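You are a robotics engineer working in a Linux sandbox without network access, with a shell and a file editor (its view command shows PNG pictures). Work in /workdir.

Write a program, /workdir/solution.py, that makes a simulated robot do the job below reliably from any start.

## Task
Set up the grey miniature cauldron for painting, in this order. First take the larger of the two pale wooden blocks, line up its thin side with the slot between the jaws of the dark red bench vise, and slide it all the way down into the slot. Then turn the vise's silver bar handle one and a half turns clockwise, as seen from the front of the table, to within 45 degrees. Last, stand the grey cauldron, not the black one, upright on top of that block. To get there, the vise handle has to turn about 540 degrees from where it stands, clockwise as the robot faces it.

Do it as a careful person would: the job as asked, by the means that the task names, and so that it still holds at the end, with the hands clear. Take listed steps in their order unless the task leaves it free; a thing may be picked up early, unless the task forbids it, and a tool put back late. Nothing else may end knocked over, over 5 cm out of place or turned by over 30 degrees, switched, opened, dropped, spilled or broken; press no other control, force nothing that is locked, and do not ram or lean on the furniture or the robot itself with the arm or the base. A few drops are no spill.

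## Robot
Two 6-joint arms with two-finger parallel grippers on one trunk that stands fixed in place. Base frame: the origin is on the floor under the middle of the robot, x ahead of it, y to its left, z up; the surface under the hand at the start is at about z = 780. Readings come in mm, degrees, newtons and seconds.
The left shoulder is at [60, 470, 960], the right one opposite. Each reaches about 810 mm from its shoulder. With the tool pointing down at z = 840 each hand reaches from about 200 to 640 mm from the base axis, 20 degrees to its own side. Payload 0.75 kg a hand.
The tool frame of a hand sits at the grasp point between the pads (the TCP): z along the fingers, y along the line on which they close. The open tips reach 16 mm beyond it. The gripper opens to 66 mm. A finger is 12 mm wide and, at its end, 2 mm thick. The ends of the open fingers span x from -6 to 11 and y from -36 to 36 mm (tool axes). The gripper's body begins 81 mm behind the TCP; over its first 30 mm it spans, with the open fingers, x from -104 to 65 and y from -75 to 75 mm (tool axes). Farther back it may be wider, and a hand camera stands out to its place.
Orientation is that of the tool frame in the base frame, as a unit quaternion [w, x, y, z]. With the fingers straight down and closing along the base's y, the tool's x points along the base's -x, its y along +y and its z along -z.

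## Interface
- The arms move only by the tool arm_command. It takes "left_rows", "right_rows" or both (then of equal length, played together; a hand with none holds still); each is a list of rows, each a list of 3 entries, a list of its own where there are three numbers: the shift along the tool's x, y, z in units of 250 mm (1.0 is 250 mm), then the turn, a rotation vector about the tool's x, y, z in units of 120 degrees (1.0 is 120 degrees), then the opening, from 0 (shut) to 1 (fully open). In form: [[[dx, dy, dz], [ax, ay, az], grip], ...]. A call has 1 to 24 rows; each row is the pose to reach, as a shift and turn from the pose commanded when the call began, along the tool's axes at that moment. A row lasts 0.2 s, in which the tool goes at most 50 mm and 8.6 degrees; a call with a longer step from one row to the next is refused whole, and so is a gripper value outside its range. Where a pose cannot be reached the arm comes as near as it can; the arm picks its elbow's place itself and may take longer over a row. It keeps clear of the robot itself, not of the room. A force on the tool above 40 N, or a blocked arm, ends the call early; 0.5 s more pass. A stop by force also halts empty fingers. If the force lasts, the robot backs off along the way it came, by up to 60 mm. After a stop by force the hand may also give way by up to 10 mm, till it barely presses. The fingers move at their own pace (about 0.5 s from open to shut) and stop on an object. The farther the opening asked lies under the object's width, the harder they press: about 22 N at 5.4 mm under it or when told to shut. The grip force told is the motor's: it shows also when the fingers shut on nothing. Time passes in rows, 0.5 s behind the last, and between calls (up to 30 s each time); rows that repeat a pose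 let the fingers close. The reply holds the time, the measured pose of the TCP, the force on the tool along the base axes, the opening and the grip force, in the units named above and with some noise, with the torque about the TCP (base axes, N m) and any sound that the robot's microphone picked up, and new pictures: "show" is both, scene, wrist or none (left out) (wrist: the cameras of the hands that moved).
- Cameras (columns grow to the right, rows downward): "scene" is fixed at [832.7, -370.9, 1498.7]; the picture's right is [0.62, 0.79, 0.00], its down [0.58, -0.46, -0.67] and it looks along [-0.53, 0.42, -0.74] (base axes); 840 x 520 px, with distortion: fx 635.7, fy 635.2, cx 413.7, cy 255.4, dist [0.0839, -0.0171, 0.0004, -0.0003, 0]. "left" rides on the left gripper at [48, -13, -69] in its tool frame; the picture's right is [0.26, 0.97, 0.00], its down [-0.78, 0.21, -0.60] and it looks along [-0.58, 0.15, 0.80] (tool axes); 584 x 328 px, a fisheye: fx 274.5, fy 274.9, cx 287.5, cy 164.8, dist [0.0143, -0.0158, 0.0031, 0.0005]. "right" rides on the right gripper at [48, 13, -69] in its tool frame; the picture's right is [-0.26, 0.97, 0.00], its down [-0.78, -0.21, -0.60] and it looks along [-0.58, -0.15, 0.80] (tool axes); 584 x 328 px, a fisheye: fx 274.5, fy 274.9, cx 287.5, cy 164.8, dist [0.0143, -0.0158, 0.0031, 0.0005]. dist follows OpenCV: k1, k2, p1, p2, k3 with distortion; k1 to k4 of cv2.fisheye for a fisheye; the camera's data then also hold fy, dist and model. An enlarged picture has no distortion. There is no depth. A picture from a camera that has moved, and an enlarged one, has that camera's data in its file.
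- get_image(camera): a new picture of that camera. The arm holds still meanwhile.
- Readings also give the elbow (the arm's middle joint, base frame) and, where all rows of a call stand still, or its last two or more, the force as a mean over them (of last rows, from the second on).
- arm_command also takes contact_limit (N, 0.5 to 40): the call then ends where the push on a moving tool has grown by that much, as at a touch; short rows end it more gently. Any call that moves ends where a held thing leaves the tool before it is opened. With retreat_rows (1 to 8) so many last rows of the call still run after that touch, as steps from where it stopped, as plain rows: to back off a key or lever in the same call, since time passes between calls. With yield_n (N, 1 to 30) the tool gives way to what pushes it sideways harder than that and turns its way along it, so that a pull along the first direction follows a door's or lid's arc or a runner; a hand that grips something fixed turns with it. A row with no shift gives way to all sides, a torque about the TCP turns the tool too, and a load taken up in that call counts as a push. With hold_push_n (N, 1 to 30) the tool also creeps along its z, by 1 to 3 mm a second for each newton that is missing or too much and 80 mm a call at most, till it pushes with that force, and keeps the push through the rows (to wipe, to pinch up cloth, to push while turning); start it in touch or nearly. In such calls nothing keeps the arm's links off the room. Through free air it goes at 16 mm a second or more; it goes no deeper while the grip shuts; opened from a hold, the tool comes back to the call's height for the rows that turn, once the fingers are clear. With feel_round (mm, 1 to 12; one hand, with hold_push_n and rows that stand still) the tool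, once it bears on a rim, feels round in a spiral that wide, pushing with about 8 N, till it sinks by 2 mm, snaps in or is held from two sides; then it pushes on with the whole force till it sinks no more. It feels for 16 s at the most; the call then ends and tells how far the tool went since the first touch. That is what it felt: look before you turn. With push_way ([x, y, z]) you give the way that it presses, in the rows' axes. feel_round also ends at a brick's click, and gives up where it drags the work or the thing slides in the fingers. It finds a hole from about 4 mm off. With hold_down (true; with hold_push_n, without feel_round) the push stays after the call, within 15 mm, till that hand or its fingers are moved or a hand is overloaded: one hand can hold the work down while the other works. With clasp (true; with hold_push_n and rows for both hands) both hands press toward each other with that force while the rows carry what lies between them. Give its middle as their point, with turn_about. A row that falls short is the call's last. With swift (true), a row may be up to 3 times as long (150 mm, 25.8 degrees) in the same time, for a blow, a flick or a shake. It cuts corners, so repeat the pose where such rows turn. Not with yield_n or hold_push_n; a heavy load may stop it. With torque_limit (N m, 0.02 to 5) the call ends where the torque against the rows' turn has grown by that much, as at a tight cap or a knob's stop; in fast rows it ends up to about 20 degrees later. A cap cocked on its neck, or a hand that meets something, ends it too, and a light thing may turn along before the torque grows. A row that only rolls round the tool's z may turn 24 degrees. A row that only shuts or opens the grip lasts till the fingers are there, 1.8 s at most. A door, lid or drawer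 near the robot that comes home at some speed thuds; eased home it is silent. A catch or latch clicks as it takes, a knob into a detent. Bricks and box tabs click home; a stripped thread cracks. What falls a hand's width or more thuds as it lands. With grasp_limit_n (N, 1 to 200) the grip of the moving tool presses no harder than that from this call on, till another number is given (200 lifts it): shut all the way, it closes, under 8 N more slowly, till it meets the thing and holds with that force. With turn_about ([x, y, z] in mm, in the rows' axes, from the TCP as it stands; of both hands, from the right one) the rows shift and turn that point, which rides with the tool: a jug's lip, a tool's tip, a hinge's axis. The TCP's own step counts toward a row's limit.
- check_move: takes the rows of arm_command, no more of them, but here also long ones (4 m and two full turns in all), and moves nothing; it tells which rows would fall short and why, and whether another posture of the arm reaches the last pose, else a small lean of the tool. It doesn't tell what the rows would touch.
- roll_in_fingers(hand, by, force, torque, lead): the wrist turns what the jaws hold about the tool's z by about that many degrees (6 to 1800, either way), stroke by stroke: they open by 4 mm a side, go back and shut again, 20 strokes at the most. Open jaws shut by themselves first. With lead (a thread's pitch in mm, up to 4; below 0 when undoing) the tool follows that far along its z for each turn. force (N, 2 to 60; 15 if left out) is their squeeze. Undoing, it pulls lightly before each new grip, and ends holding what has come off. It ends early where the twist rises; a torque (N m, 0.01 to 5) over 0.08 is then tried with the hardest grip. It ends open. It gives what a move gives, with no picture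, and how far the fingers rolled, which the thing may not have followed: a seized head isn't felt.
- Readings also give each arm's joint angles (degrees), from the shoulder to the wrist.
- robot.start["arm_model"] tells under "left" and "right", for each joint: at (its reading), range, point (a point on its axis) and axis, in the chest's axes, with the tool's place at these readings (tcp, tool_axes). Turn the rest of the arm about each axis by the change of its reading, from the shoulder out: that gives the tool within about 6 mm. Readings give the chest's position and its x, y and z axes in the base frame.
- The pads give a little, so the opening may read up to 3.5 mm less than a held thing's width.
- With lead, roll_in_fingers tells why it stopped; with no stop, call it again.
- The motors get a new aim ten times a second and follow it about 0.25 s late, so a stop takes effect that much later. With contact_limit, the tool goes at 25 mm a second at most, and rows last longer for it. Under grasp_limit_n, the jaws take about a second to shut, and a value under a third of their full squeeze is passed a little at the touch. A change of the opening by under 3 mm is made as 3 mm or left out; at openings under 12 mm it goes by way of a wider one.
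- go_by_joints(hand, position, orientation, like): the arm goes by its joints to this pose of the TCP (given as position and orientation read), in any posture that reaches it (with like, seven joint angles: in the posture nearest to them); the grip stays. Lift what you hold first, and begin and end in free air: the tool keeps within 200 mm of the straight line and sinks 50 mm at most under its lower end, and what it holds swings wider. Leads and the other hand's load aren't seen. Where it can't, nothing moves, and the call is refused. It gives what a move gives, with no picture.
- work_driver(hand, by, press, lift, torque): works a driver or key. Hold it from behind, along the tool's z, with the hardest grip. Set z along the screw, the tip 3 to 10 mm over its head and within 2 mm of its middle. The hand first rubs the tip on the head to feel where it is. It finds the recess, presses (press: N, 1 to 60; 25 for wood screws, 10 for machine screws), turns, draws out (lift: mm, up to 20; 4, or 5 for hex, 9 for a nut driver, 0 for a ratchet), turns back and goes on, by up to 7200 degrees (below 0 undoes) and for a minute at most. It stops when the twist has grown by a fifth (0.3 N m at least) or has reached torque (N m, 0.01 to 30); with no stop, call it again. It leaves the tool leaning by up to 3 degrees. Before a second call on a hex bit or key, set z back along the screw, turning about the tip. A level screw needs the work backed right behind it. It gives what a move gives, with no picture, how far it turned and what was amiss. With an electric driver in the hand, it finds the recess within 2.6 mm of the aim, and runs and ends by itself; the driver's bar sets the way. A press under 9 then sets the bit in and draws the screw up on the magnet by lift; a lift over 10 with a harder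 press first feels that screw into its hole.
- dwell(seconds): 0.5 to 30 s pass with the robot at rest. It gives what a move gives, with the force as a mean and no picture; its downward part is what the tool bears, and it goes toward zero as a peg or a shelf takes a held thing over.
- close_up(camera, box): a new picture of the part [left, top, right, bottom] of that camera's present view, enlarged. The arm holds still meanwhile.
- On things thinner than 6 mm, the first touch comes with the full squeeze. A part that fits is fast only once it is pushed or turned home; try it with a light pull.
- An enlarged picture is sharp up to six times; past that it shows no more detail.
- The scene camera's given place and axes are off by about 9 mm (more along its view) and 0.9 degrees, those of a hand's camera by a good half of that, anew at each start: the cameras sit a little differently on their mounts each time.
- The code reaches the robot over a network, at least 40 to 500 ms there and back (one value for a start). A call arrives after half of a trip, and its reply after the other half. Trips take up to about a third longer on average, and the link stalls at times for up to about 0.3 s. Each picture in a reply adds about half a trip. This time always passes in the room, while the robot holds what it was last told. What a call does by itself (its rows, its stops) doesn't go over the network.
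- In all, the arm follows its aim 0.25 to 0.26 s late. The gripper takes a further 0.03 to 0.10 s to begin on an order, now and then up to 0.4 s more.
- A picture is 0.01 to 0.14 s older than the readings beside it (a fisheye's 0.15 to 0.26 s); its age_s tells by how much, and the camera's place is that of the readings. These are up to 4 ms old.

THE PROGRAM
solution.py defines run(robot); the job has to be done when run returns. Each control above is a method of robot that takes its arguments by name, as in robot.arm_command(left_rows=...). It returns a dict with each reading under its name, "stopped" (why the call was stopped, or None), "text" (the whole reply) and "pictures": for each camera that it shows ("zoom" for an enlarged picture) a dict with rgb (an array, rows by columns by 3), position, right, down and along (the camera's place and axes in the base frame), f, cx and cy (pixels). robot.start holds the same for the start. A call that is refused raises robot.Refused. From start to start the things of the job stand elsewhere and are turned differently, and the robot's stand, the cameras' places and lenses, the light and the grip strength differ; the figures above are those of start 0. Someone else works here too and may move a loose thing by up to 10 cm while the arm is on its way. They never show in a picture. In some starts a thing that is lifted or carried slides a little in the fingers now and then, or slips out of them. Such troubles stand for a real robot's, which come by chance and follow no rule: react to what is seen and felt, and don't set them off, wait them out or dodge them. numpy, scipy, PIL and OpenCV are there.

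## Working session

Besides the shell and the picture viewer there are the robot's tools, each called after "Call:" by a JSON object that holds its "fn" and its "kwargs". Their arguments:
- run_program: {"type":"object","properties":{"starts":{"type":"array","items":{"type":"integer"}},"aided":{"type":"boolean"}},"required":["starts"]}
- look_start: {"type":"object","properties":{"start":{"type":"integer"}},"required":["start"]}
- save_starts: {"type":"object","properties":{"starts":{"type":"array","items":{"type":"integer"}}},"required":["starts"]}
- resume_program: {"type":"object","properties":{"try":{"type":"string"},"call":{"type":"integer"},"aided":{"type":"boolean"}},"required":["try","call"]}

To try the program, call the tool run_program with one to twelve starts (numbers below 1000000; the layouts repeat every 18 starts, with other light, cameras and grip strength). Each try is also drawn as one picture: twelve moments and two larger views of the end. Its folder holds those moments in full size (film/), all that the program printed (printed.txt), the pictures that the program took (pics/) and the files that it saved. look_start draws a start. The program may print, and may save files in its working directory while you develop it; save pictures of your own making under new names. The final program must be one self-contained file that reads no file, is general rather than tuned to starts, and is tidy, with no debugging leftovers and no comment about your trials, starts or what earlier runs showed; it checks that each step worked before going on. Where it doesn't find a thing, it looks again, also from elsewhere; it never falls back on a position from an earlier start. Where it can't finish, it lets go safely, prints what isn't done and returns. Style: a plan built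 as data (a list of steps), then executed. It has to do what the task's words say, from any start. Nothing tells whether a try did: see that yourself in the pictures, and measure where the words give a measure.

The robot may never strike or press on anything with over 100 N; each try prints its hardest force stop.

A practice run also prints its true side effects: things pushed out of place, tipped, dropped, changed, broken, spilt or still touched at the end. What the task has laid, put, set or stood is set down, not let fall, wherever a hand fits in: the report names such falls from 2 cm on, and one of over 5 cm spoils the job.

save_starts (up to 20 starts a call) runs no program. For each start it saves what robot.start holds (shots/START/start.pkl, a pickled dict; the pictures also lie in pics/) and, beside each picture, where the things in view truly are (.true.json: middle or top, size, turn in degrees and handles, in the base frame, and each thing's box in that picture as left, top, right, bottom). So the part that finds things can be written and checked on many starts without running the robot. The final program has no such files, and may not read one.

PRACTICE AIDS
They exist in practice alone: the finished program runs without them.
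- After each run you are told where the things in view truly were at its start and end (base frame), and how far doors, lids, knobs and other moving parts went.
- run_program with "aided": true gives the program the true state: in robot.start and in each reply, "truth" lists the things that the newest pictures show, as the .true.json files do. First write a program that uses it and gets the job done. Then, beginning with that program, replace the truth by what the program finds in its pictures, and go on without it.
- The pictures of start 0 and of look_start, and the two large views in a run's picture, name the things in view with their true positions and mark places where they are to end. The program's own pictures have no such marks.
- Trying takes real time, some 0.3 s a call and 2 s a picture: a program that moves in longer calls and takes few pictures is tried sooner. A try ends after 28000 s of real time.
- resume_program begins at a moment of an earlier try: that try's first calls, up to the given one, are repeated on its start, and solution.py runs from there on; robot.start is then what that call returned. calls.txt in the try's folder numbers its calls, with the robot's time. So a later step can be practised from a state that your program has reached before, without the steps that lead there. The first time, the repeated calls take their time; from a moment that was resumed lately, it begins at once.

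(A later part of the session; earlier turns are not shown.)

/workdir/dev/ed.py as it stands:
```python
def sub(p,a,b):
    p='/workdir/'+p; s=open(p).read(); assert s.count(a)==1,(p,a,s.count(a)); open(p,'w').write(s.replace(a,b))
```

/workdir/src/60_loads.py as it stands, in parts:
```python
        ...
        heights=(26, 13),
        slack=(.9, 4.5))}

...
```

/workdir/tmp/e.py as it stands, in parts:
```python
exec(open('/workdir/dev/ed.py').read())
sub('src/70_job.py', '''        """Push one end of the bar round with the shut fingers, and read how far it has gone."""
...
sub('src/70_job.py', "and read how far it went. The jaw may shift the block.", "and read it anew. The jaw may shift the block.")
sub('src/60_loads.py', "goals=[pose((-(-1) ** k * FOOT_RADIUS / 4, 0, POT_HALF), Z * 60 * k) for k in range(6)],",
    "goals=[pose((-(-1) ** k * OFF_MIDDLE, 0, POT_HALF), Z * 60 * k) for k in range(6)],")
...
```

Call:
{"fn": "run_program", "kwargs": {"starts": [85,91,411112,466667,92,511111,84,88]}}

```text
start 85: the program ran to its end; ended at 246 s after 139 calls; force stops 0; side effects: none; picture: runs/032_start85/film.png
truly, at the start (base frame, mm): wooden block middle [410.0, 150.0, 800.0], turned -90.0 degrees; vise jaws top [631.0, 120.0, 810.0], turned -90.0 degrees; vise handle middle [531.0, 120.0, 824.0], turned to 0.0 degrees (shut -1440.0, open 3720.0); miniature cauldron middle [410.0, 30.0, 804.0], turned -90.0 degrees; grey cauldron bail middle [428.0, 30.0, 813.0], turned to -115.0 degrees (shut -115.0, open 115.0); wooden disc middle [538.0, 380.0, 785.0], turned -90.0 degrees; short dowel middle [600.0, 312.0, 784.0], turned 2.0 degrees; short dowel middle [606.0, 292.0, 784.0], turned -1.0 degrees; short dowel middle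 [612.0, 272.0, 784.0], turned -4.0 degrees; vise jaw middle [605.0, 120.0, 824.0], slid to 0.0 (shut 31.0, open -12.0); blank card tag middle [525.0, -65.0, 780.0], turned -87.0 degrees; craft stick middle [555.0, 50.0, 781.0], turned -2.0 degrees; craft stick middle [559.0, 34.0, 781.0], turned -1.0 degrees; craft stick middle [559.0, 2.0, 781.0], turned 2.0 degrees; craft stick middle [555.0, 18.0, 781.0], turned 1.0 degrees; rubber stamp middle [600.0, -50.0, 818.0], turned -85.0 degrees
truly, at the end (base frame, mm): wooden block middle [632.0, 121.0, 830.0], turned -89.0 degrees; vise jaws top [631.0, 120.0, 810.0], turned -90.0 degrees; vise handle middle [536.0, 120.0, 824.0], turned to 528.2 degrees (shut -1440.0, open 3720.0); miniature cauldron middle [637.0, 122.0, 874.0], turned -34.0 degrees; wooden disc middle [538.0, 380.0, 785.0], turned -90.0 degrees; right outlet switch middle [590.0, -335.0, 824.0], turned to 12.0 degrees (shut -12.0, open 12.0); ink pad middle [595.0, -210.0, 788.0], turned -90.0 degrees; short dowel middle [600.0, 312.0, 784.0], turned 2.0 degrees; short dowel middle [606.0, 292.0, 784.0], turned -1.0 degrees; short dowel middle [612.0, 272.0, 784.0], turned -4.0 degrees; grey cauldron bail middle [646.0, 136.0, 883.0], turned to -115.0 degrees (shut -115.0, open 115.0); vise jaw middle [609.0, 120.0, 824.0], slid to 4.4 (shut 31.0, open -12.0); blank card tag middle [525.0, -65.0, 780.0], turned -87.0 degrees; craft stick middle [555.0, 50.0, 781.0], turned -2.0 degrees; craft stick middle [559.0, 34.0, 781.0], turned -1.0 degrees; rubber stamp middle [600.0, -50.0, 818.0], turned -85.0 degrees
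truly, parts that move: vise handle turns from -1440 (shut) to 3720 (open) degrees: 0 at the start, 0 to 534.5 on the way, 528.2 at the end; grey cauldron bail turns from -115 (shut) to 115 (open) degrees: -115 at the start, -115 to -115 on the way, -115 at the end; vise jaw slides from 31 (shut) to -12 (open) mm: 0 at the start, 0 to 4.5 on the way, 4.4 at the end; right outlet switch turns from -12 (shut) to 12 (open) degrees: 12 at the start, 12 to 12 on the way, 12 at the end; sanding disc turns from 0 (shut) to 360 (open) degrees: 0 at the start, 0 to 0 on the way, 0 at the end; turntable plate turns from 0 (shut) to 360 (open) degrees: -0 at the start, -0 to -0 on the way, -0 at the end; sander switch turns from -12 (shut) to 12 (open) degrees: -12 at the start, -12 to -12 on the way, -12 at the end
Done. The handle has turned 528 degrees.
END 245.6 calls 139 cpu 73.1

start 91: the program ran to its end; ended at 311 s after 153 calls; force stops 0; side effects: none; picture: runs/032_start91/film.png
truly, at the start (base frame, mm): wooden block middle [410.0, 150.0, 800.0], turned -90.0 degrees; vise jaws top [631.0, 120.0, 810.0], turned -90.0 degrees; vise handle middle [531.0, 120.0, 824.0], turned to 0.0 degrees (shut -1440.0, open 3720.0); miniature cauldron middle [410.0, 30.0, 804.0], turned -90.0 degrees; grey cauldron bail middle [428.0, 30.0, 813.0], turned to -115.0 degrees (shut -115.0, open 115.0); blank card tag middle [525.0, -65.0, 780.0], turned -87.0 degrees; craft stick middle [559.0, 2.0, 781.0], turned 2.0 degrees; craft stick middle [555.0, 18.0, 781.0], turned 1.0 degrees; rubber stamp middle [600.0, -50.0, 818.0], turned -85.0 degrees; craft stick middle [559.0, 34.0, 781.0], turned -1.0 degrees; craft stick middle [555.0, 50.0,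 781.0], turned -2.0 degrees; wooden disc middle [538.0, 380.0, 785.0], turned -90.0 degrees; ink pad middle [595.0, -210.0, 788.0], turned -90.0 degrees; vise jaw middle [605.0, 120.0, 824.0], slid to 0.0 (shut 31.0, open -12.0); short dowel middle [600.0, 312.0, 784.0], turned 2.0 degrees; short dowel middle [606.0, 292.0, 784.0], turned -1.0 degrees
truly, at the end (base frame, mm): wooden block middle [632.0, 121.0, 830.0], turned -90.0 degrees; vise jaws top [631.0, 120.0, 810.0], turned -90.0 degrees; vise handle middle [536.0, 120.0, 824.0], turned to 525.4 degrees (shut -1440.0, open 3720.0); miniature cauldron middle [635.0, 121.0, 874.0], turned -34.0 degrees; wooden disc middle [538.0, 380.0, 785.0], turned -90.0 degrees; right outlet switch middle [590.0, -335.0, 824.0], turned to 12.0 degrees (shut -12.0, open 12.0); ink pad middle [595.0, -210.0, 788.0], turned -90.0 degrees; short dowel middle [600.0, 312.0, 784.0], turned 2.0 degrees; short dowel middle [606.0, 292.0, 784.0], turned -1.0 degrees; short dowel middle [612.0, 272.0, 784.0], turned -4.0 degrees; grey cauldron bail middle [645.0, 136.0, 883.0], turned to -115.0 degrees (shut -115.0, open 115.0); vise jaw middle [609.0, 120.0, 824.0], slid to 4.4 (shut 31.0, open -12.0); blank card tag middle [525.0, -65.0, 780.0], turned -87.0 degrees; craft stick middle [555.0, 50.0, 781.0], turned -2.0 degrees; craft stick middle [559.0, 34.0, 781.0], turned -1.0 degrees; rubber stamp middle [600.0, -50.0, 818.0], turned -85.0 degrees
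truly, parts that move: vise handle turns from -1440 (shut) to 3720 (open) degrees: 0 at the start, 0 to 528.8 on the way, 525.4 at the end; grey cauldron bail turns from -115 (shut) to 115 (open) degrees: -115 at the start, -115 to -115 on the way, -115 at the end; vise jaw slides from 31 (shut) to -12 (open) mm: 0 at the start, 0 to 4.4 on the way, 4.4 at the end; right outlet switch turns from -12 (shut) to 12 (open) degrees: 12 at the start, 12 to 12 on the way, 12 at the end; sanding disc turns from 0 (shut) to 360 (open) degrees: 0 at the start, 0 to 0 on the way, 0 at the end; turntable plate turns from 0 (shut) to 360 (open) degrees: -0 at the start, -0 to -0 on the way, -0 at the end; sander switch turns from -12 (shut) to 12 (open) degrees: -12 at the start, -12 to -12 on the way, -12 at the end
Setback: the cauldron is no longer where it was.
Done. The handle has turned 525 degrees.
END 310.4 calls 153 cpu 104.9

start 411112: the program ran to its end; ended at 399 s after 193 calls; force stops 0; side effects: none; picture: runs/032_start411112/film.png
truly, at the start (base frame, mm): wooden block middle [410.0, 150.0, 800.0], turned -90.0 degrees; vise jaws top [631.0, 120.0, 810.0], turned -90.0 degrees; vise handle middle [531.0, 120.0, 824.0], turned to 0.0 degrees (shut -1440.0, open 3720.0); miniature cauldron middle [410.0, 30.0, 804.0], turned -90.0 degrees; grey cauldron bail middle [428.0, 30.0, 813.0], turned to -115.0 degrees (shut -115.0, open 115.0); blank card tag middle [525.0, -65.0, 780.0], turned -87.0 degrees; craft stick middle [559.0, 2.0, 781.0], turned 2.0 degrees; craft stick middle [555.0, 18.0, 781.0], turned 1.0 degrees; rubber stamp middle [600.0, -50.0, 818.0], turned -85.0 degrees; craft stick middle [559.0, 34.0, 781.0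], turned -1.0 degrees; craft stick middle [555.0, 50.0, 781.0], turned -2.0 degrees; ink pad middle [595.0, -210.0, 788.0], turned -90.0 degrees; vise jaw middle [605.0, 120.0, 824.0], slid to 0.0 (shut 31.0, open -12.0); wooden disc middle [538.0, 380.0, 785.0], turned -90.0 degrees; short dowel middle [606.0, 292.0, 784.0], turned -1.0 degrees; short dowel middle [612.0, 272.0, 784.0], turned -4.0 degrees
truly, at the end (base frame, mm): wooden block middle [632.0, 120.0, 830.0], turned -90.0 degrees; vise jaws top [631.0, 120.0, 810.0], turned -90.0 degrees; vise handle middle [536.0, 120.0, 824.0], turned to 535.3 degrees (shut -1440.0, open 3720.0); miniature cauldron middle [637.0, 119.0, 874.0], turned -152.0 degrees; right outlet switch middle [590.0, -335.0, 824.0], turned to 12.0 degrees (shut -12.0, open 12.0); wooden disc middle [538.0, 380.0, 785.0], turned -90.0 degrees; ink pad middle [595.0, -210.0, 788.0], turned -90.0 degrees; short dowel middle [600.0, 312.0, 784.0], turned 2.0 degrees; short dowel middle [606.0, 292.0, 784.0], turned -1.0 degrees; short dowel middle [612.0, 272.0, 784.0], turned -4.0 degrees; blank card tag middle [525.0, -65.0, 780.0], turned -87.0 degrees; vise jaw middle [609.0, 120.0, 824.0], slid to 4.5 (shut 31.0, open -12.0); grey cauldron bail middle [645.0, 103.0, 883.0], turned to -115.0 degrees (shut -115.0, open 115.0); rubber stamp middle [600.0, -50.0, 818.0], turned -85.0 degrees; craft stick middle [555.0, 50.0, 781.0], turned -2.0 degrees; craft stick middle [559.0, 34.0, 781.0], turned -1.0 degrees
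truly, parts that move: vise handle turns from -1440 (shut) to 3720 (open) degrees: 0 at the start, 0 to 535.7 on the way, 535.3 at the end; grey cauldron bail turns from -115 (shut) to 115 (open) degrees: -115 at the start, -115 to -115 on the way, -115 at the end; vise jaw slides from 31 (shut) to -12 (open) mm: 0 at the start, 0 to 4.5 on the way, 4.5 at the end; sanding disc turns from 0 (shut) to 360 (open) degrees: 0 at the start, 0 to 0 on the way, 0 at the end; turntable plate turns from 0 (shut) to 360 (open) degrees: -0 at the start, -0 to -0 on the way, -0 at the end; sander switch turns from -12 (shut) to 12 (open) degrees: -12 at the start, -12 to -12 on the way, -12 at the end; right outlet switch turns from -12 (shut) to 12 (open) degrees: 12 at the start, 12 to 12 on the way, 12 at the end
Setback: the cauldron is no longer where it was.
Done. The handle has turned 535 degrees.
END 399.0 calls 193 cpu 95.9

start 466667: the program ran to its end; ended at 269 s after 148 calls; force stops 0; side effects: none; picture: runs/032_start466667/film.png
truly, at the start (base frame, mm): wooden block middle [410.0, 150.0, 800.0], turned -90.0 degrees; vise jaws top [631.0, 120.0, 810.0], turned -90.0 degrees; vise handle middle [531.0, 120.0, 824.0], turned to 0.0 degrees (shut -1440.0, open 3720.0); miniature cauldron middle [410.0, 30.0, 804.0], turned -90.0 degrees; grey cauldron bail middle [428.0, 30.0, 813.0], turned to -115.0 degrees (shut -115.0, open 115.0); blank card tag middle [525.0, -65.0, 780.0], turned -87.0 degrees; craft stick middle [559.0, 2.0, 781.0], turned 2.0 degrees; rubber stamp middle [600.0, -50.0, 818.0], turned -85.0 degrees; craft stick middle [555.0, 18.0, 781.0], turned 1.0 degrees; craft stick middle [559.0, 34.0, 781.0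], turned -1.0 degrees; craft stick middle [555.0, 50.0, 781.0], turned -2.0 degrees; ink pad middle [595.0, -210.0, 788.0], turned -90.0 degrees; wooden disc middle [538.0, 380.0, 785.0], turned -90.0 degrees; vise jaw middle [605.0, 120.0, 824.0], slid to 0.0 (shut 31.0, open -12.0); short dowel middle [600.0, 312.0, 784.0], turned 2.0 degrees; short dowel middle [606.0, 292.0, 784.0], turned -1.0 degrees
truly, at the end (base frame, mm): wooden block middle [632.0, 120.0, 830.0], turned -90.0 degrees; vise jaws top [631.0, 120.0, 810.0], turned -90.0 degrees; vise handle middle [536.0, 120.0, 824.0], turned to 529.1 degrees (shut -1440.0, open 3720.0); miniature cauldron middle [637.0, 121.0, 874.0], turned -33.0 degrees; wooden disc middle [538.0, 380.0, 785.0], turned -90.0 degrees; right outlet switch middle [590.0, -335.0, 824.0], turned to 12.0 degrees (shut -12.0, open 12.0); ink pad middle [595.0, -210.0, 788.0], turned -90.0 degrees; short dowel middle [600.0, 312.0, 784.0], turned 2.0 degrees; short dowel middle [606.0, 292.0, 784.0], turned -1.0 degrees; short dowel middle [612.0, 272.0, 784.0], turned -4.0 degrees; grey cauldron bail middle [646.0, 135.0, 883.0], turned to -115.0 degrees (shut -115.0, open 115.0); vise jaw middle [609.0, 120.0, 824.0], slid to 4.4 (shut 31.0, open -12.0); blank card tag middle [525.0, -65.0, 780.0], turned -87.0 degrees; craft stick middle [555.0, 50.0, 781.0], turned -2.0 degrees; craft stick middle [559.0, 34.0, 781.0], turned -1.0 degrees; rubber stamp middle [600.0, -50.0, 818.0], turned -85.0 degrees
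truly, parts that move: vise handle turns from -1440 (shut) to 3720 (open) degrees: 0 at the start, 0 to 534.7 on the way, 529.1 at the end; grey cauldron bail turns from -115 (shut) to 115 (open) degrees: -115 at the start, -115 to -115 on the way, -115 at the end; vise jaw slides from 31 (shut) to -12 (open) mm: 0 at the start, 0 to 4.5 on the way, 4.4 at the end; right outlet switch turns from -12 (shut) to 12 (open) degrees: 12 at the start, 12 to 12 on the way, 12 at the end; sanding disc turns from 0 (shut) to 360 (open) degrees: 0 at the start, 0 to 0 on the way, 0 at the end; turntable plate turns from 0 (shut) to 360 (open) degrees: -0 at the start, -0 to -0 on the way, -0 at the end; sander switch turns from -12 (shut) to 12 (open) degrees: -12 at the start, -12 to -12 on the way, -12 at the end
Done. The handle has turned 529 degrees.
END 268.5 calls 148 cpu 77.1

start 92: the program ran to its end; ended at 249 s after 137 calls; force stops 0; side effects: none; picture: runs/032_start92/film.png
truly, at the start (base frame, mm): wooden block middle [410.0, 150.0, 800.0], turned -90.0 degrees; vise jaws top [631.0, 120.0, 810.0], turned -90.0 degrees; vise handle middle [531.0, 120.0, 824.0], turned to 0.0 degrees (shut -1440.0, open 3720.0); miniature cauldron middle [410.0, 30.0, 804.0], turned -90.0 degrees; grey cauldron bail middle [428.0, 30.0, 813.0], turned to -115.0 degrees (shut -115.0, open 115.0); wooden disc middle [538.0, 380.0, 785.0], turned -90.0 degrees; blank card tag middle [525.0, -65.0, 780.0], turned -87.0 degrees; short dowel middle [600.0, 312.0, 784.0], turned 2.0 degrees; short dowel middle [606.0, 292.0, 784.0], turned -1.0 degrees; short dowel middle [612.0, 272.0, 784.0], turned -4.0 degrees; craft stick middle [555.0, 18.0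, 781.0], turned 1.0 degrees; craft stick middle [559.0, 2.0, 781.0], turned 2.0 degrees; craft stick middle [559.0, 34.0, 781.0], turned -1.0 degrees; craft stick middle [555.0, 50.0, 781.0], turned -2.0 degrees; rubber stamp middle [600.0, -50.0, 818.0], turned -85.0 degrees; vise jaw middle [605.0, 120.0, 824.0], slid to 0.0 (shut 31.0, open -12.0)
truly, at the end (base frame, mm): wooden block middle [632.0, 120.0, 830.0], turned -90.0 degrees; vise jaws top [631.0, 120.0, 810.0], turned -90.0 degrees; vise handle middle [536.0, 120.0, 824.0], turned to 529.6 degrees (shut -1440.0, open 3720.0); miniature cauldron middle [637.0, 124.0, 874.0], turned -34.0 degrees; wooden disc middle [538.0, 380.0, 785.0], turned -90.0 degrees; right outlet switch middle [590.0, -335.0, 824.0], turned to 12.0 degrees (shut -12.0, open 12.0); ink pad middle [595.0, -210.0, 788.0], turned -90.0 degrees; short dowel middle [600.0, 312.0, 784.0], turned 2.0 degrees; short dowel middle [606.0, 292.0, 784.0], turned -1.0 degrees; short dowel middle [612.0, 272.0, 784.0], turned -4.0 degrees; grey cauldron bail middle [647.0, 138.0, 883.0], turned to -115.0 degrees (shut -115.0, open 115.0); vise jaw middle [609.0, 120.0, 824.0], slid to 4.4 (shut 31.0, open -12.0); blank card tag middle [525.0, -65.0, 780.0], turned -87.0 degrees; craft stick middle [555.0, 50.0, 781.0], turned -2.0 degrees; rubber stamp middle [600.0, -50.0, 818.0], turned -85.0 degrees; craft stick middle [559.0, 34.0, 781.0], turned -1.0 degrees
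truly, parts that move: vise handle turns from -1440 (shut) to 3720 (open) degrees: 0 at the start, 0 to 536.8 on the way, 529.6 at the end; grey cauldron bail turns from -115 (shut) to 115 (open) degrees: -115 at the start, -115 to -115 on the way, -115 at the end; vise jaw slides from 31 (shut) to -12 (open) mm: 0 at the start, 0 to 4.5 on the way, 4.4 at the end; right outlet switch turns from -12 (shut) to 12 (open) degrees: 12 at the start, 12 to 12 on the way, 12 at the end; sanding disc turns from 0 (shut) to 360 (open) degrees: 0 at the start, 0 to 0 on the way, 0 at the end; turntable plate turns from 0 (shut) to 360 (open) degrees: -0 at the start, -0 to -0 on the way, -0 at the end; sander switch turns from -12 (shut) to 12 (open) degrees: -12 at the start, -12 to -12 on the way, -12 at the end
Done. The handle has turned 529 degrees.
END 249.3 calls 137 cpu 81.8

start 511111: the program ran to its end; ended at 290 s after 132 calls; force stops 0; side effects: none; picture: runs/032_start511111/film.png
truly, at the start (base frame, mm): wooden block middle [410.0, 150.0, 800.0], turned -90.0 degrees; vise jaws top [631.0, 120.0, 810.0], turned -90.0 degrees; vise handle middle [531.0, 120.0, 824.0], turned to 0.0 degrees (shut -1440.0, open 3720.0); miniature cauldron middle [410.0, 30.0, 804.0], turned -90.0 degrees; grey cauldron bail middle [428.0, 30.0, 813.0], turned to -115.0 degrees (shut -115.0, open 115.0); blank card tag middle [525.0, -65.0, 780.0], turned -87.0 degrees; craft stick middle [555.0, 18.0, 781.0], turned 1.0 degrees; craft stick middle [559.0, 2.0, 781.0], turned 2.0 degrees; craft stick middle [559.0, 34.0, 781.0], turned -1.0 degrees; craft stick middle [555.0, 50.0, 781.0], turned -2.0 degrees; rubber stamp middle [600.0,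 -50.0, 818.0], turned -85.0 degrees; wooden disc middle [538.0, 380.0, 785.0], turned -90.0 degrees; vise jaw middle [605.0, 120.0, 824.0], slid to 0.0 (shut 31.0, open -12.0); ink pad middle [595.0, -210.0, 788.0], turned -90.0 degrees; short dowel middle [600.0, 312.0, 784.0], turned 2.0 degrees; short dowel middle [606.0, 292.0, 784.0], turned -1.0 degrees
truly, at the end (base frame, mm): wooden block middle [632.0, 121.0, 830.0], turned -89.0 degrees; vise jaws top [631.0, 120.0, 810.0], turned -90.0 degrees; vise handle middle [536.0, 120.0, 824.0], turned to 544.4 degrees (shut -1440.0, open 3720.0); miniature cauldron middle [635.0, 121.0, 874.0], turned -32.0 degrees; wooden disc middle [538.0, 380.0, 785.0], turned -90.0 degrees; right outlet switch middle [590.0, -335.0, 824.0], turned to 12.0 degrees (shut -12.0, open 12.0); ink pad middle [595.0, -210.0, 788.0], turned -90.0 degrees; short dowel middle [600.0, 312.0, 784.0], turned 2.0 degrees; short dowel middle [606.0, 292.0, 784.0], turned -1.0 degrees; short dowel middle [612.0, 272.0, 784.0], turned -4.0 degrees; grey cauldron bail middle [645.0, 136.0, 883.0], turned to -115.0 degrees (shut -115.0, open 115.0); vise jaw middle [610.0, 120.0, 824.0], slid to 4.5 (shut 31.0, open -12.0); blank card tag middle [525.0, -65.0, 780.0], turned -87.0 degrees; craft stick middle [555.0, 50.0, 781.0], turned -2.0 degrees; rubber stamp middle [600.0, -50.0, 818.0], turned -85.0 degrees; craft stick middle [559.0, 34.0, 781.0], turned -1.0 degrees
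truly, parts that move: vise handle turns from -1440 (shut) to 3720 (open) degrees: 0 at the start, 0 to 544.4 on the way, 544.4 at the end; grey cauldron bail turns from -115 (shut) to 115 (open) degrees: -115 at the start, -115 to -115 on the way, -115 at the end; vise jaw slides from 31 (shut) to -12 (open) mm: 0 at the start, 0 to 4.5 on the way, 4.5 at the end; right outlet switch turns from -12 (shut) to 12 (open) degrees: 12 at the start, 12 to 12 on the way, 12 at the end; sanding disc turns from 0 (shut) to 360 (open) degrees: 0 at the start, 0 to 0 on the way, 0 at the end; turntable plate turns from 0 (shut) to 360 (open) degrees: -0 at the start, -0 to -0 on the way, -0 at the end; sander switch turns from -12 (shut) to 12 (open) degrees: -12 at the start, -12 to -12 on the way, -12 at the end
Done. The handle has turned 544 degrees.
END 289.9 calls 132 cpu 75.3

start 84: the program ran to its end; ended at 281 s after 137 calls; force stops 0; side effects: none; picture: runs/032_start84/film.png
truly, at the start (base frame, mm): wooden block middle [410.0, -50.0, 800.0], turned -90.0 degrees; vise jaws top [631.0, -80.0, 810.0], turned -90.0 degrees; vise handle middle [531.0, -80.0, 824.0], turned to 0.0 degrees (shut -1440.0, open 3720.0); miniature cauldron middle [410.0, -170.0, 804.0], turned -90.0 degrees; grey cauldron bail middle [428.0, -170.0, 813.0], turned to -115.0 degrees (shut -115.0, open 115.0); wooden disc middle [538.0, 180.0, 785.0], turned -90.0 degrees; short dowel middle [600.0, 112.0, 784.0], turned 2.0 degrees; vise jaw middle [605.0, -80.0, 824.0], slid to 0.0 (shut 31.0, open -12.0); short dowel middle [606.0, 92.0, 784.0], turned -1.0 degrees; short dowel middle [612.0, 72.0, 784.0], turned -4.0 degrees; blank card tag middle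 [525.0, -265.0, 780.0], turned -87.0 degrees; craft stick middle [555.0, -150.0, 781.0], turned -2.0 degrees; craft stick middle [559.0, -166.0, 781.0], turned -1.0 degrees; rubber stamp middle [600.0, -250.0, 818.0], turned -85.0 degrees; craft stick middle [555.0, -182.0, 781.0], turned 1.0 degrees; craft stick middle [559.0, -198.0, 781.0], turned 2.0 degrees
truly, at the end (base frame, mm): wooden block middle [632.0, -80.0, 830.0], turned -90.0 degrees; vise jaws top [631.0, -80.0, 810.0], turned -90.0 degrees; vise handle middle [536.0, -80.0, 824.0], turned to 545.0 degrees (shut -1440.0, open 3720.0); miniature cauldron middle [635.0, -81.0, 874.0], turned -153.0 degrees; blank card tag middle [525.0, -265.0, 780.0], turned -87.0 degrees; wooden disc middle [538.0, 180.0, 785.0], turned -90.0 degrees; rubber stamp middle [600.0, -250.0, 818.0], turned -85.0 degrees; craft stick middle [559.0, -198.0, 781.0], turned 2.0 degrees; ink pad middle [595.0, -410.0, 788.0], turned -90.0 degrees; craft stick middle [555.0, -182.0, 781.0], turned 1.0 degrees; craft stick middle [559.0, -166.0, 781.0], turned -1.0 degrees; craft stick middle [555.0, -150.0, 781.0], turned -2.0 degrees; right outlet switch middle [590.0, -535.0, 824.0], turned to 12.0 degrees (shut -12.0, open 12.0); grey cauldron bail middle [643.0, -96.0, 883.0], turned to -115.0 degrees (shut -115.0, open 115.0); short dowel middle [600.0, 112.0, 784.0], turned 2.0 degrees; vise jaw middle [610.0, -80.0, 824.0], slid to 4.5 (shut 31.0, open -12.0)
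truly, parts that move: vise handle turns from -1440 (shut) to 3720 (open) degrees: 0 at the start, 0 to 545 on the way, 545 at the end; grey cauldron bail turns from -115 (shut) to 115 (open) degrees: -115 at the start, -115 to -115 on the way, -115 at the end; vise jaw slides from 31 (shut) to -12 (open) mm: 0 at the start, 0 to 4.5 on the way, 4.5 at the end; turntable plate turns from 0 (shut) to 360 (open) degrees: -0 at the start, -0 to -0 on the way, -0 at the end; sanding disc turns from 0 (shut) to 360 (open) degrees: 0 at the start, 0 to 0 on the way, 0 at the end; right outlet switch turns from -12 (shut) to 12 (open) degrees: 12 at the start, 12 to 12 on the way, 12 at the end
Done. The handle has turned 545 degrees.
END 281.3 calls 137 cpu 78.0

start 88: the program ran to its end; ended at 239 s after 132 calls; force stops 0; side effects: none; picture: runs/032_start88/film.png
truly, at the start (base frame, mm): wooden block middle [410.0, -50.0, 800.0], turned -90.0 degrees; vise jaws top [631.0, -80.0, 810.0], turned -90.0 degrees; vise handle middle [531.0, -80.0, 824.0], turned to 0.0 degrees (shut -1440.0, open 3720.0); miniature cauldron middle [410.0, -170.0, 804.0], turned -90.0 degrees; grey cauldron bail middle [428.0, -170.0, 813.0], turned to -115.0 degrees (shut -115.0, open 115.0); wooden disc middle [538.0, 180.0, 785.0], turned -90.0 degrees; short dowel middle [600.0, 112.0, 784.0], turned 2.0 degrees; short dowel middle [606.0, 92.0, 784.0], turned -1.0 degrees; short dowel middle [612.0, 72.0, 784.0], turned -4.0 degrees; blank card tag middle [525.0, -265.0, 780.0], turned -87.0 degrees; vise jaw middle [605.0, -80.0, 824.0], slid to 0.0 (shut 31.0, open -12.0); craft stick middle [555.0, -182.0, 781.0], turned 1.0 degrees; craft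 stick middle [559.0, -198.0, 781.0], turned 2.0 degrees; craft stick middle [559.0, -166.0, 781.0], turned -1.0 degrees; craft stick middle [555.0, -150.0, 781.0], turned -2.0 degrees; rubber stamp middle [600.0, -250.0, 818.0], turned -85.0 degrees
truly, at the end (base frame, mm): wooden block middle [632.0, -81.0, 830.0], turned -90.0 degrees; vise jaws top [631.0, -80.0, 810.0], turned -90.0 degrees; vise handle middle [536.0, -80.0, 824.0], turned to 549.6 degrees (shut -1440.0, open 3720.0); miniature cauldron middle [636.0, -82.0, 874.0], turned -150.0 degrees; blank card tag middle [525.0, -265.0, 780.0], turned -87.0 degrees; wooden disc middle [538.0, 180.0, 785.0], turned -90.0 degrees; rubber stamp middle [600.0, -250.0, 818.0], turned -85.0 degrees; craft stick middle [559.0, -198.0, 781.0], turned 2.0 degrees; ink pad middle [595.0, -410.0, 788.0], turned -90.0 degrees; craft stick middle [555.0, -182.0, 781.0], turned 1.0 degrees; craft stick middle [559.0, -166.0, 781.0], turned -1.0 degrees; craft stick middle [555.0, -150.0, 781.0], turned -2.0 degrees; grey cauldron bail middle [645.0, -98.0, 883.0], turned to -115.0 degrees (shut -115.0, open 115.0); short dowel middle [600.0, 112.0, 784.0], turned 2.0 degrees; vise jaw middle [610.0, -80.0, 824.0], slid to 4.6 (shut 31.0, open -12.0); wooden cube middle [615.0, 515.0, 795.0], turned -105.0 degrees
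truly, parts that move: vise handle turns from -1440 (shut) to 3720 (open) degrees: 0 at the start, 0 to 549.6 on the way, 549.6 at the end; grey cauldron bail turns from -115 (shut) to 115 (open) degrees: -115 at the start, -115 to -115 on the way, -115 at the end; vise jaw slides from 31 (shut) to -12 (open) mm: 0 at the start, 0 to 4.6 on the way, 4.6 at the end; turntable plate turns from 0 (shut) to 360 (open) degrees: -0 at the start, -0 to -0 on the way, -0 at the end; sanding disc turns from 0 (shut) to 360 (open) degrees: 0 at the start, 0 to 0 on the way, 0 at the end; right outlet switch turns from -12 (shut) to 12 (open) degrees: 12 at the start, 12 to 12 on the way, 12 at the end
Done. The handle has turned 550 degrees.
END 239.3 calls 132 cpu 72.7
```

```bash
cd /workdir && for r in runs/032_*; do echo "$r $(grep -c '== lower cauldron' $r/debug.txt) $(grep '== end lower' $r/debug.txt | sed 's/== end lower//; s/  */ /g' | tr '\n' ' ')"; done | cut -c6-230; for r in runs/032_*; do echo $r; n=$(grep -n "== lay cauldron" $r/debug.txt | head -1 | cut -d: -f1); tail -n +$n $r/debug.txt | grep "ease" | sed 's/  */ /g; s/ F .*//' ; done
```

```text
032_start411112 2  True [ 0.8 0.8 0.1 -0.1 0. 0. ]  False [ 1.3 1.8 -0.7 0.7 0.4 -1.3]  True [ 0.9 -1.8 -0.1 -1. 0.7 -1.2] 
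032_start466667 1  True [ 0.7 0.1 -0.9 -0. -0.5 -0.3]  True [ 0.2 0.4 -0.1 -0.4 -0.1 -0.7] 
032_start511111 1  True [ 0.7 0.4 0.4 -0. -0.1 -0.3]  True [-0.7 -0.1 0.4 -0. -0.5 -0.2] 
032_start84 1  True [ 1.6 -0.3 -0.8 -0. -0.7 0.5]  True [-0.3 -0.3 -0.1 0. 0.3 -0.4] 
032_start85 1  True [ 1.4 1.2 0.8 0.3 0.2 -0.3]  True [ 0.6 0.1 0.4 0.2 0.7 -0.2] 
032_start88 1  True [-0.5 -0.7 -0.6 -0.1 -0.3 0.1]  True [ 0.2 -1.8 0.3 0.1 -0.6 -0.5] 
032_start91 1  True [0.2 0.5 0.8 0.1 0.4 0.6]  True [-0. 1.7 -0.3 -1.5 -0.8 -1. ] 
032_start92 1  True [ 0. -0.2 0.9 0.1 -0. -0.6]  True [ 0.7 0.6 1.2 2.7 -1.7 -1.3] 
runs/032_start411112
 ease 5 [ 3.7 -0.1 16.8] -> [-0.1 0.2 2.1] in 8
 ease 1 [0.9 0.1 1.6] -> [-0.3 2.1 -1.2] in 3
 ease 1 [ 1.1 1.8 -0.6] -> [ 0. 2. -0.8] in 1
 ease 1 [ 1.3 1.9 -0.6] -> [-0. 1.7 -0.8] in 1
 ease 1 [ 1.1 1.4 -0.7] -> [-0. 1.9 -1.1] in 5
 ease 5 [ 0.3 -0.8 11.7] -> [-0.1 2.4 1.2] in 4
 ease 1 [0.6 0.5 2.3] -> [ 0.1 1.4 -0.4] in 4
 ease 1 [ 1.4 0.6 -0.1] -> [ 0.4 0.9 -0.4] in 1
 ease 1 [ 1.5 0.4 -0.2] -> [-0.4 -1.3 -0.5] in 1
== release cauldron call 185
== end release None 
runs/032_start466667
 ease 5 [ 0.6 -1.8 13.4] -> [-0.5 0.3 3.9] in 6
 ease 1 [-0.2 -0.7 3.5] -> [-0.5 1.2 -0. ] in 2
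== release cauldron call 140
== end release None 
runs/032_start511111
 ease 5 [ 0.9 -1. 13.5] -> [-0.4 0.3 -0.6] in 4
== release cauldron call 124
== end release None 
runs/032_start84
 ease 5 [ 0.2 -1. 11.5] -> [0.4 0.2 4.9] in 3
 ease 1 [ 0.1 -0.4 3.8] -> [-0.2 0.2 0.4] in 1
== release cauldron call 128
== end release None 
runs/032_start85
 ease 5 [-2.8 0.2 7.9] -> [0.4 3.2 4. ] in 3
 ease 1 [0.7 2.4 4.4] -> [ 0.4 0.7 -0.2] in 7
== release cauldron call 131
== end release None 
runs/032_start88
 ease 5 [-0.5 -0.2 11.7] -> [ 0.2 -2.1 1.2] in 7
== release cauldron call 123
== end release None 
runs/032_start91
 ease 5 [ 2.2 0.4 13.6] -> [ 0.1 -0.3 4.4] in 6
 ease 1 [ 0.1 -1.1 5. ] -> [-0.3 3. -1.3] in 3
== release cauldron call 145
== end release None 
runs/032_start92
 ease 5 [ 1. -0.3 13.1] -> [-0.2 0.2 3.2] in 5
 ease 1 [0.6 0.1 2.3] -> [-0.1 1.1 0.6] in 1
== release cauldron call 129
== end release None 
```

```bash
cd /workdir && python3 - <<'E'
exec(open('/workdir/dev/ed.py').read())
sub('src/60_loads.py','slack=(.9, 4.5))','slack=(.9, 3.6))')
E
./build.sh && awk 'length>120' solution.py | wc -l && grep -nE "open\(|import os|pickle|truth|imwrite|debug" solution.py; diff tmp/solution_final.py solution.py; cp -r src tmp/src_033; md5sum solution.py
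```

```text
1493 solution.py
0
589,590c589,590
<     def inch(self, swing=0.0, sink=0.0):
<         """Swing the aim about the first joint and let it sink; neither turns the sticky shoulder joint back."""
---
>     def inch(self, swing=0.0, shift=(0, 0, 0)):
>         """Swing the aim about the first joint, or shift it steeply down; neither turns the sticky shoulder back."""
592c592
<         return self.command([raised(waist @ pose(turn=Z * swing) @ inv(waist) @ self.aim, -sink)] * 2)
---
>         return self.command([pose(shift) @ waist @ pose(turn=Z * swing) @ inv(waist) @ self.aim] * 2)
1000c1000
<         slack=(.9, 5.2))}
---
>         slack=(.9, 3.6))}
1273,1277c1273,1277
<         """Inch the held thing to the middle of its seat and down to this height over it."""
<         hand, world = self.worker, self.world
<         lever = np.radians(np.cross(Z, world.pose(name)[:3, 3] - hand.chain.points[0])) @ world.pose('vise')[:3, 0]
<         spare = self.miss(name)[2] - height + 8
<         for _ in range(14):
---
>         """Inch the held thing down to this height over its seat: the reach is put right first, then the swing."""
>         hand, axes = self.worker, self.world.pose('vise')[:3, :3]
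>         arm = (self.world.pose(name)[:3, 3] - hand.chain.points[0]) * (1, 1, 0)
>         lever, spare = np.radians(np.cross(Z, arm)) @ axes[:, 0], self.miss(name)[2] - height + 8
>         for _ in range(16):
1279,1280c1279,1282
<             if abs(off[0]) > .6 * LOADS[name].slack[0]:
<                 hand.inch(swing=np.clip(-off[0] / lever, -.25, .25))
---
>             overreach = unit(arm) @ axes @ off[:3] if off[2] > 5 else 0.0
>             aside = off[0] - overreach * unit(arm) @ axes[:, 0]
>             if abs(aside) > .6 * LOADS[name].slack[0]:
>                 hand.inch(swing=np.clip(-aside / lever, -.25, .25))
1282c1284
<                 sink = min(off[2] - height + 1.5, 4)
---
>                 sink = min(off[2] - height + 1.5, 3)
1284c1286
<                 hand.inch(sink=sink)
---
>                 hand.inch(shift=-Z * sink - unit(arm) * np.clip(.8 * overreach, -sink / 2, sink / 2))
1288c1290
<     def lower(self, name, aside):
---
>     def lower(self, name):
1292c1294
<             self.move(self.worker, [self.tool_for(name, pose(aside + Z * height) @ self.nearest_goal(name))], 4)
---
>             self.move(self.worker, [self.tool_for(name, raised(self.nearest_goal(name), height))], 4)
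1307,1308c1309,1310
<         """Lower the held thing to a goal and let go. A new attempt allows for how the last one has drifted."""
<         hand, top, aside = self.worker, LOADS[name].heights[0], np.zeros(3)
---
>         """Lower the held thing to a goal and let go; if it strays on the way, lift it and begin again."""
>         hand, top = self.worker, LOADS[name].heights[0]
1318c1320
<             if self.lower(name, aside):
---
>             if self.lower(name):
1320d1321
<             aside = aside - self.world.pose('vise')[:3, 1] * np.clip(self.miss(name)[1] / 2, -3, 3)
7c1cfa604ac21feb318da697024b4e95  solution.py
```

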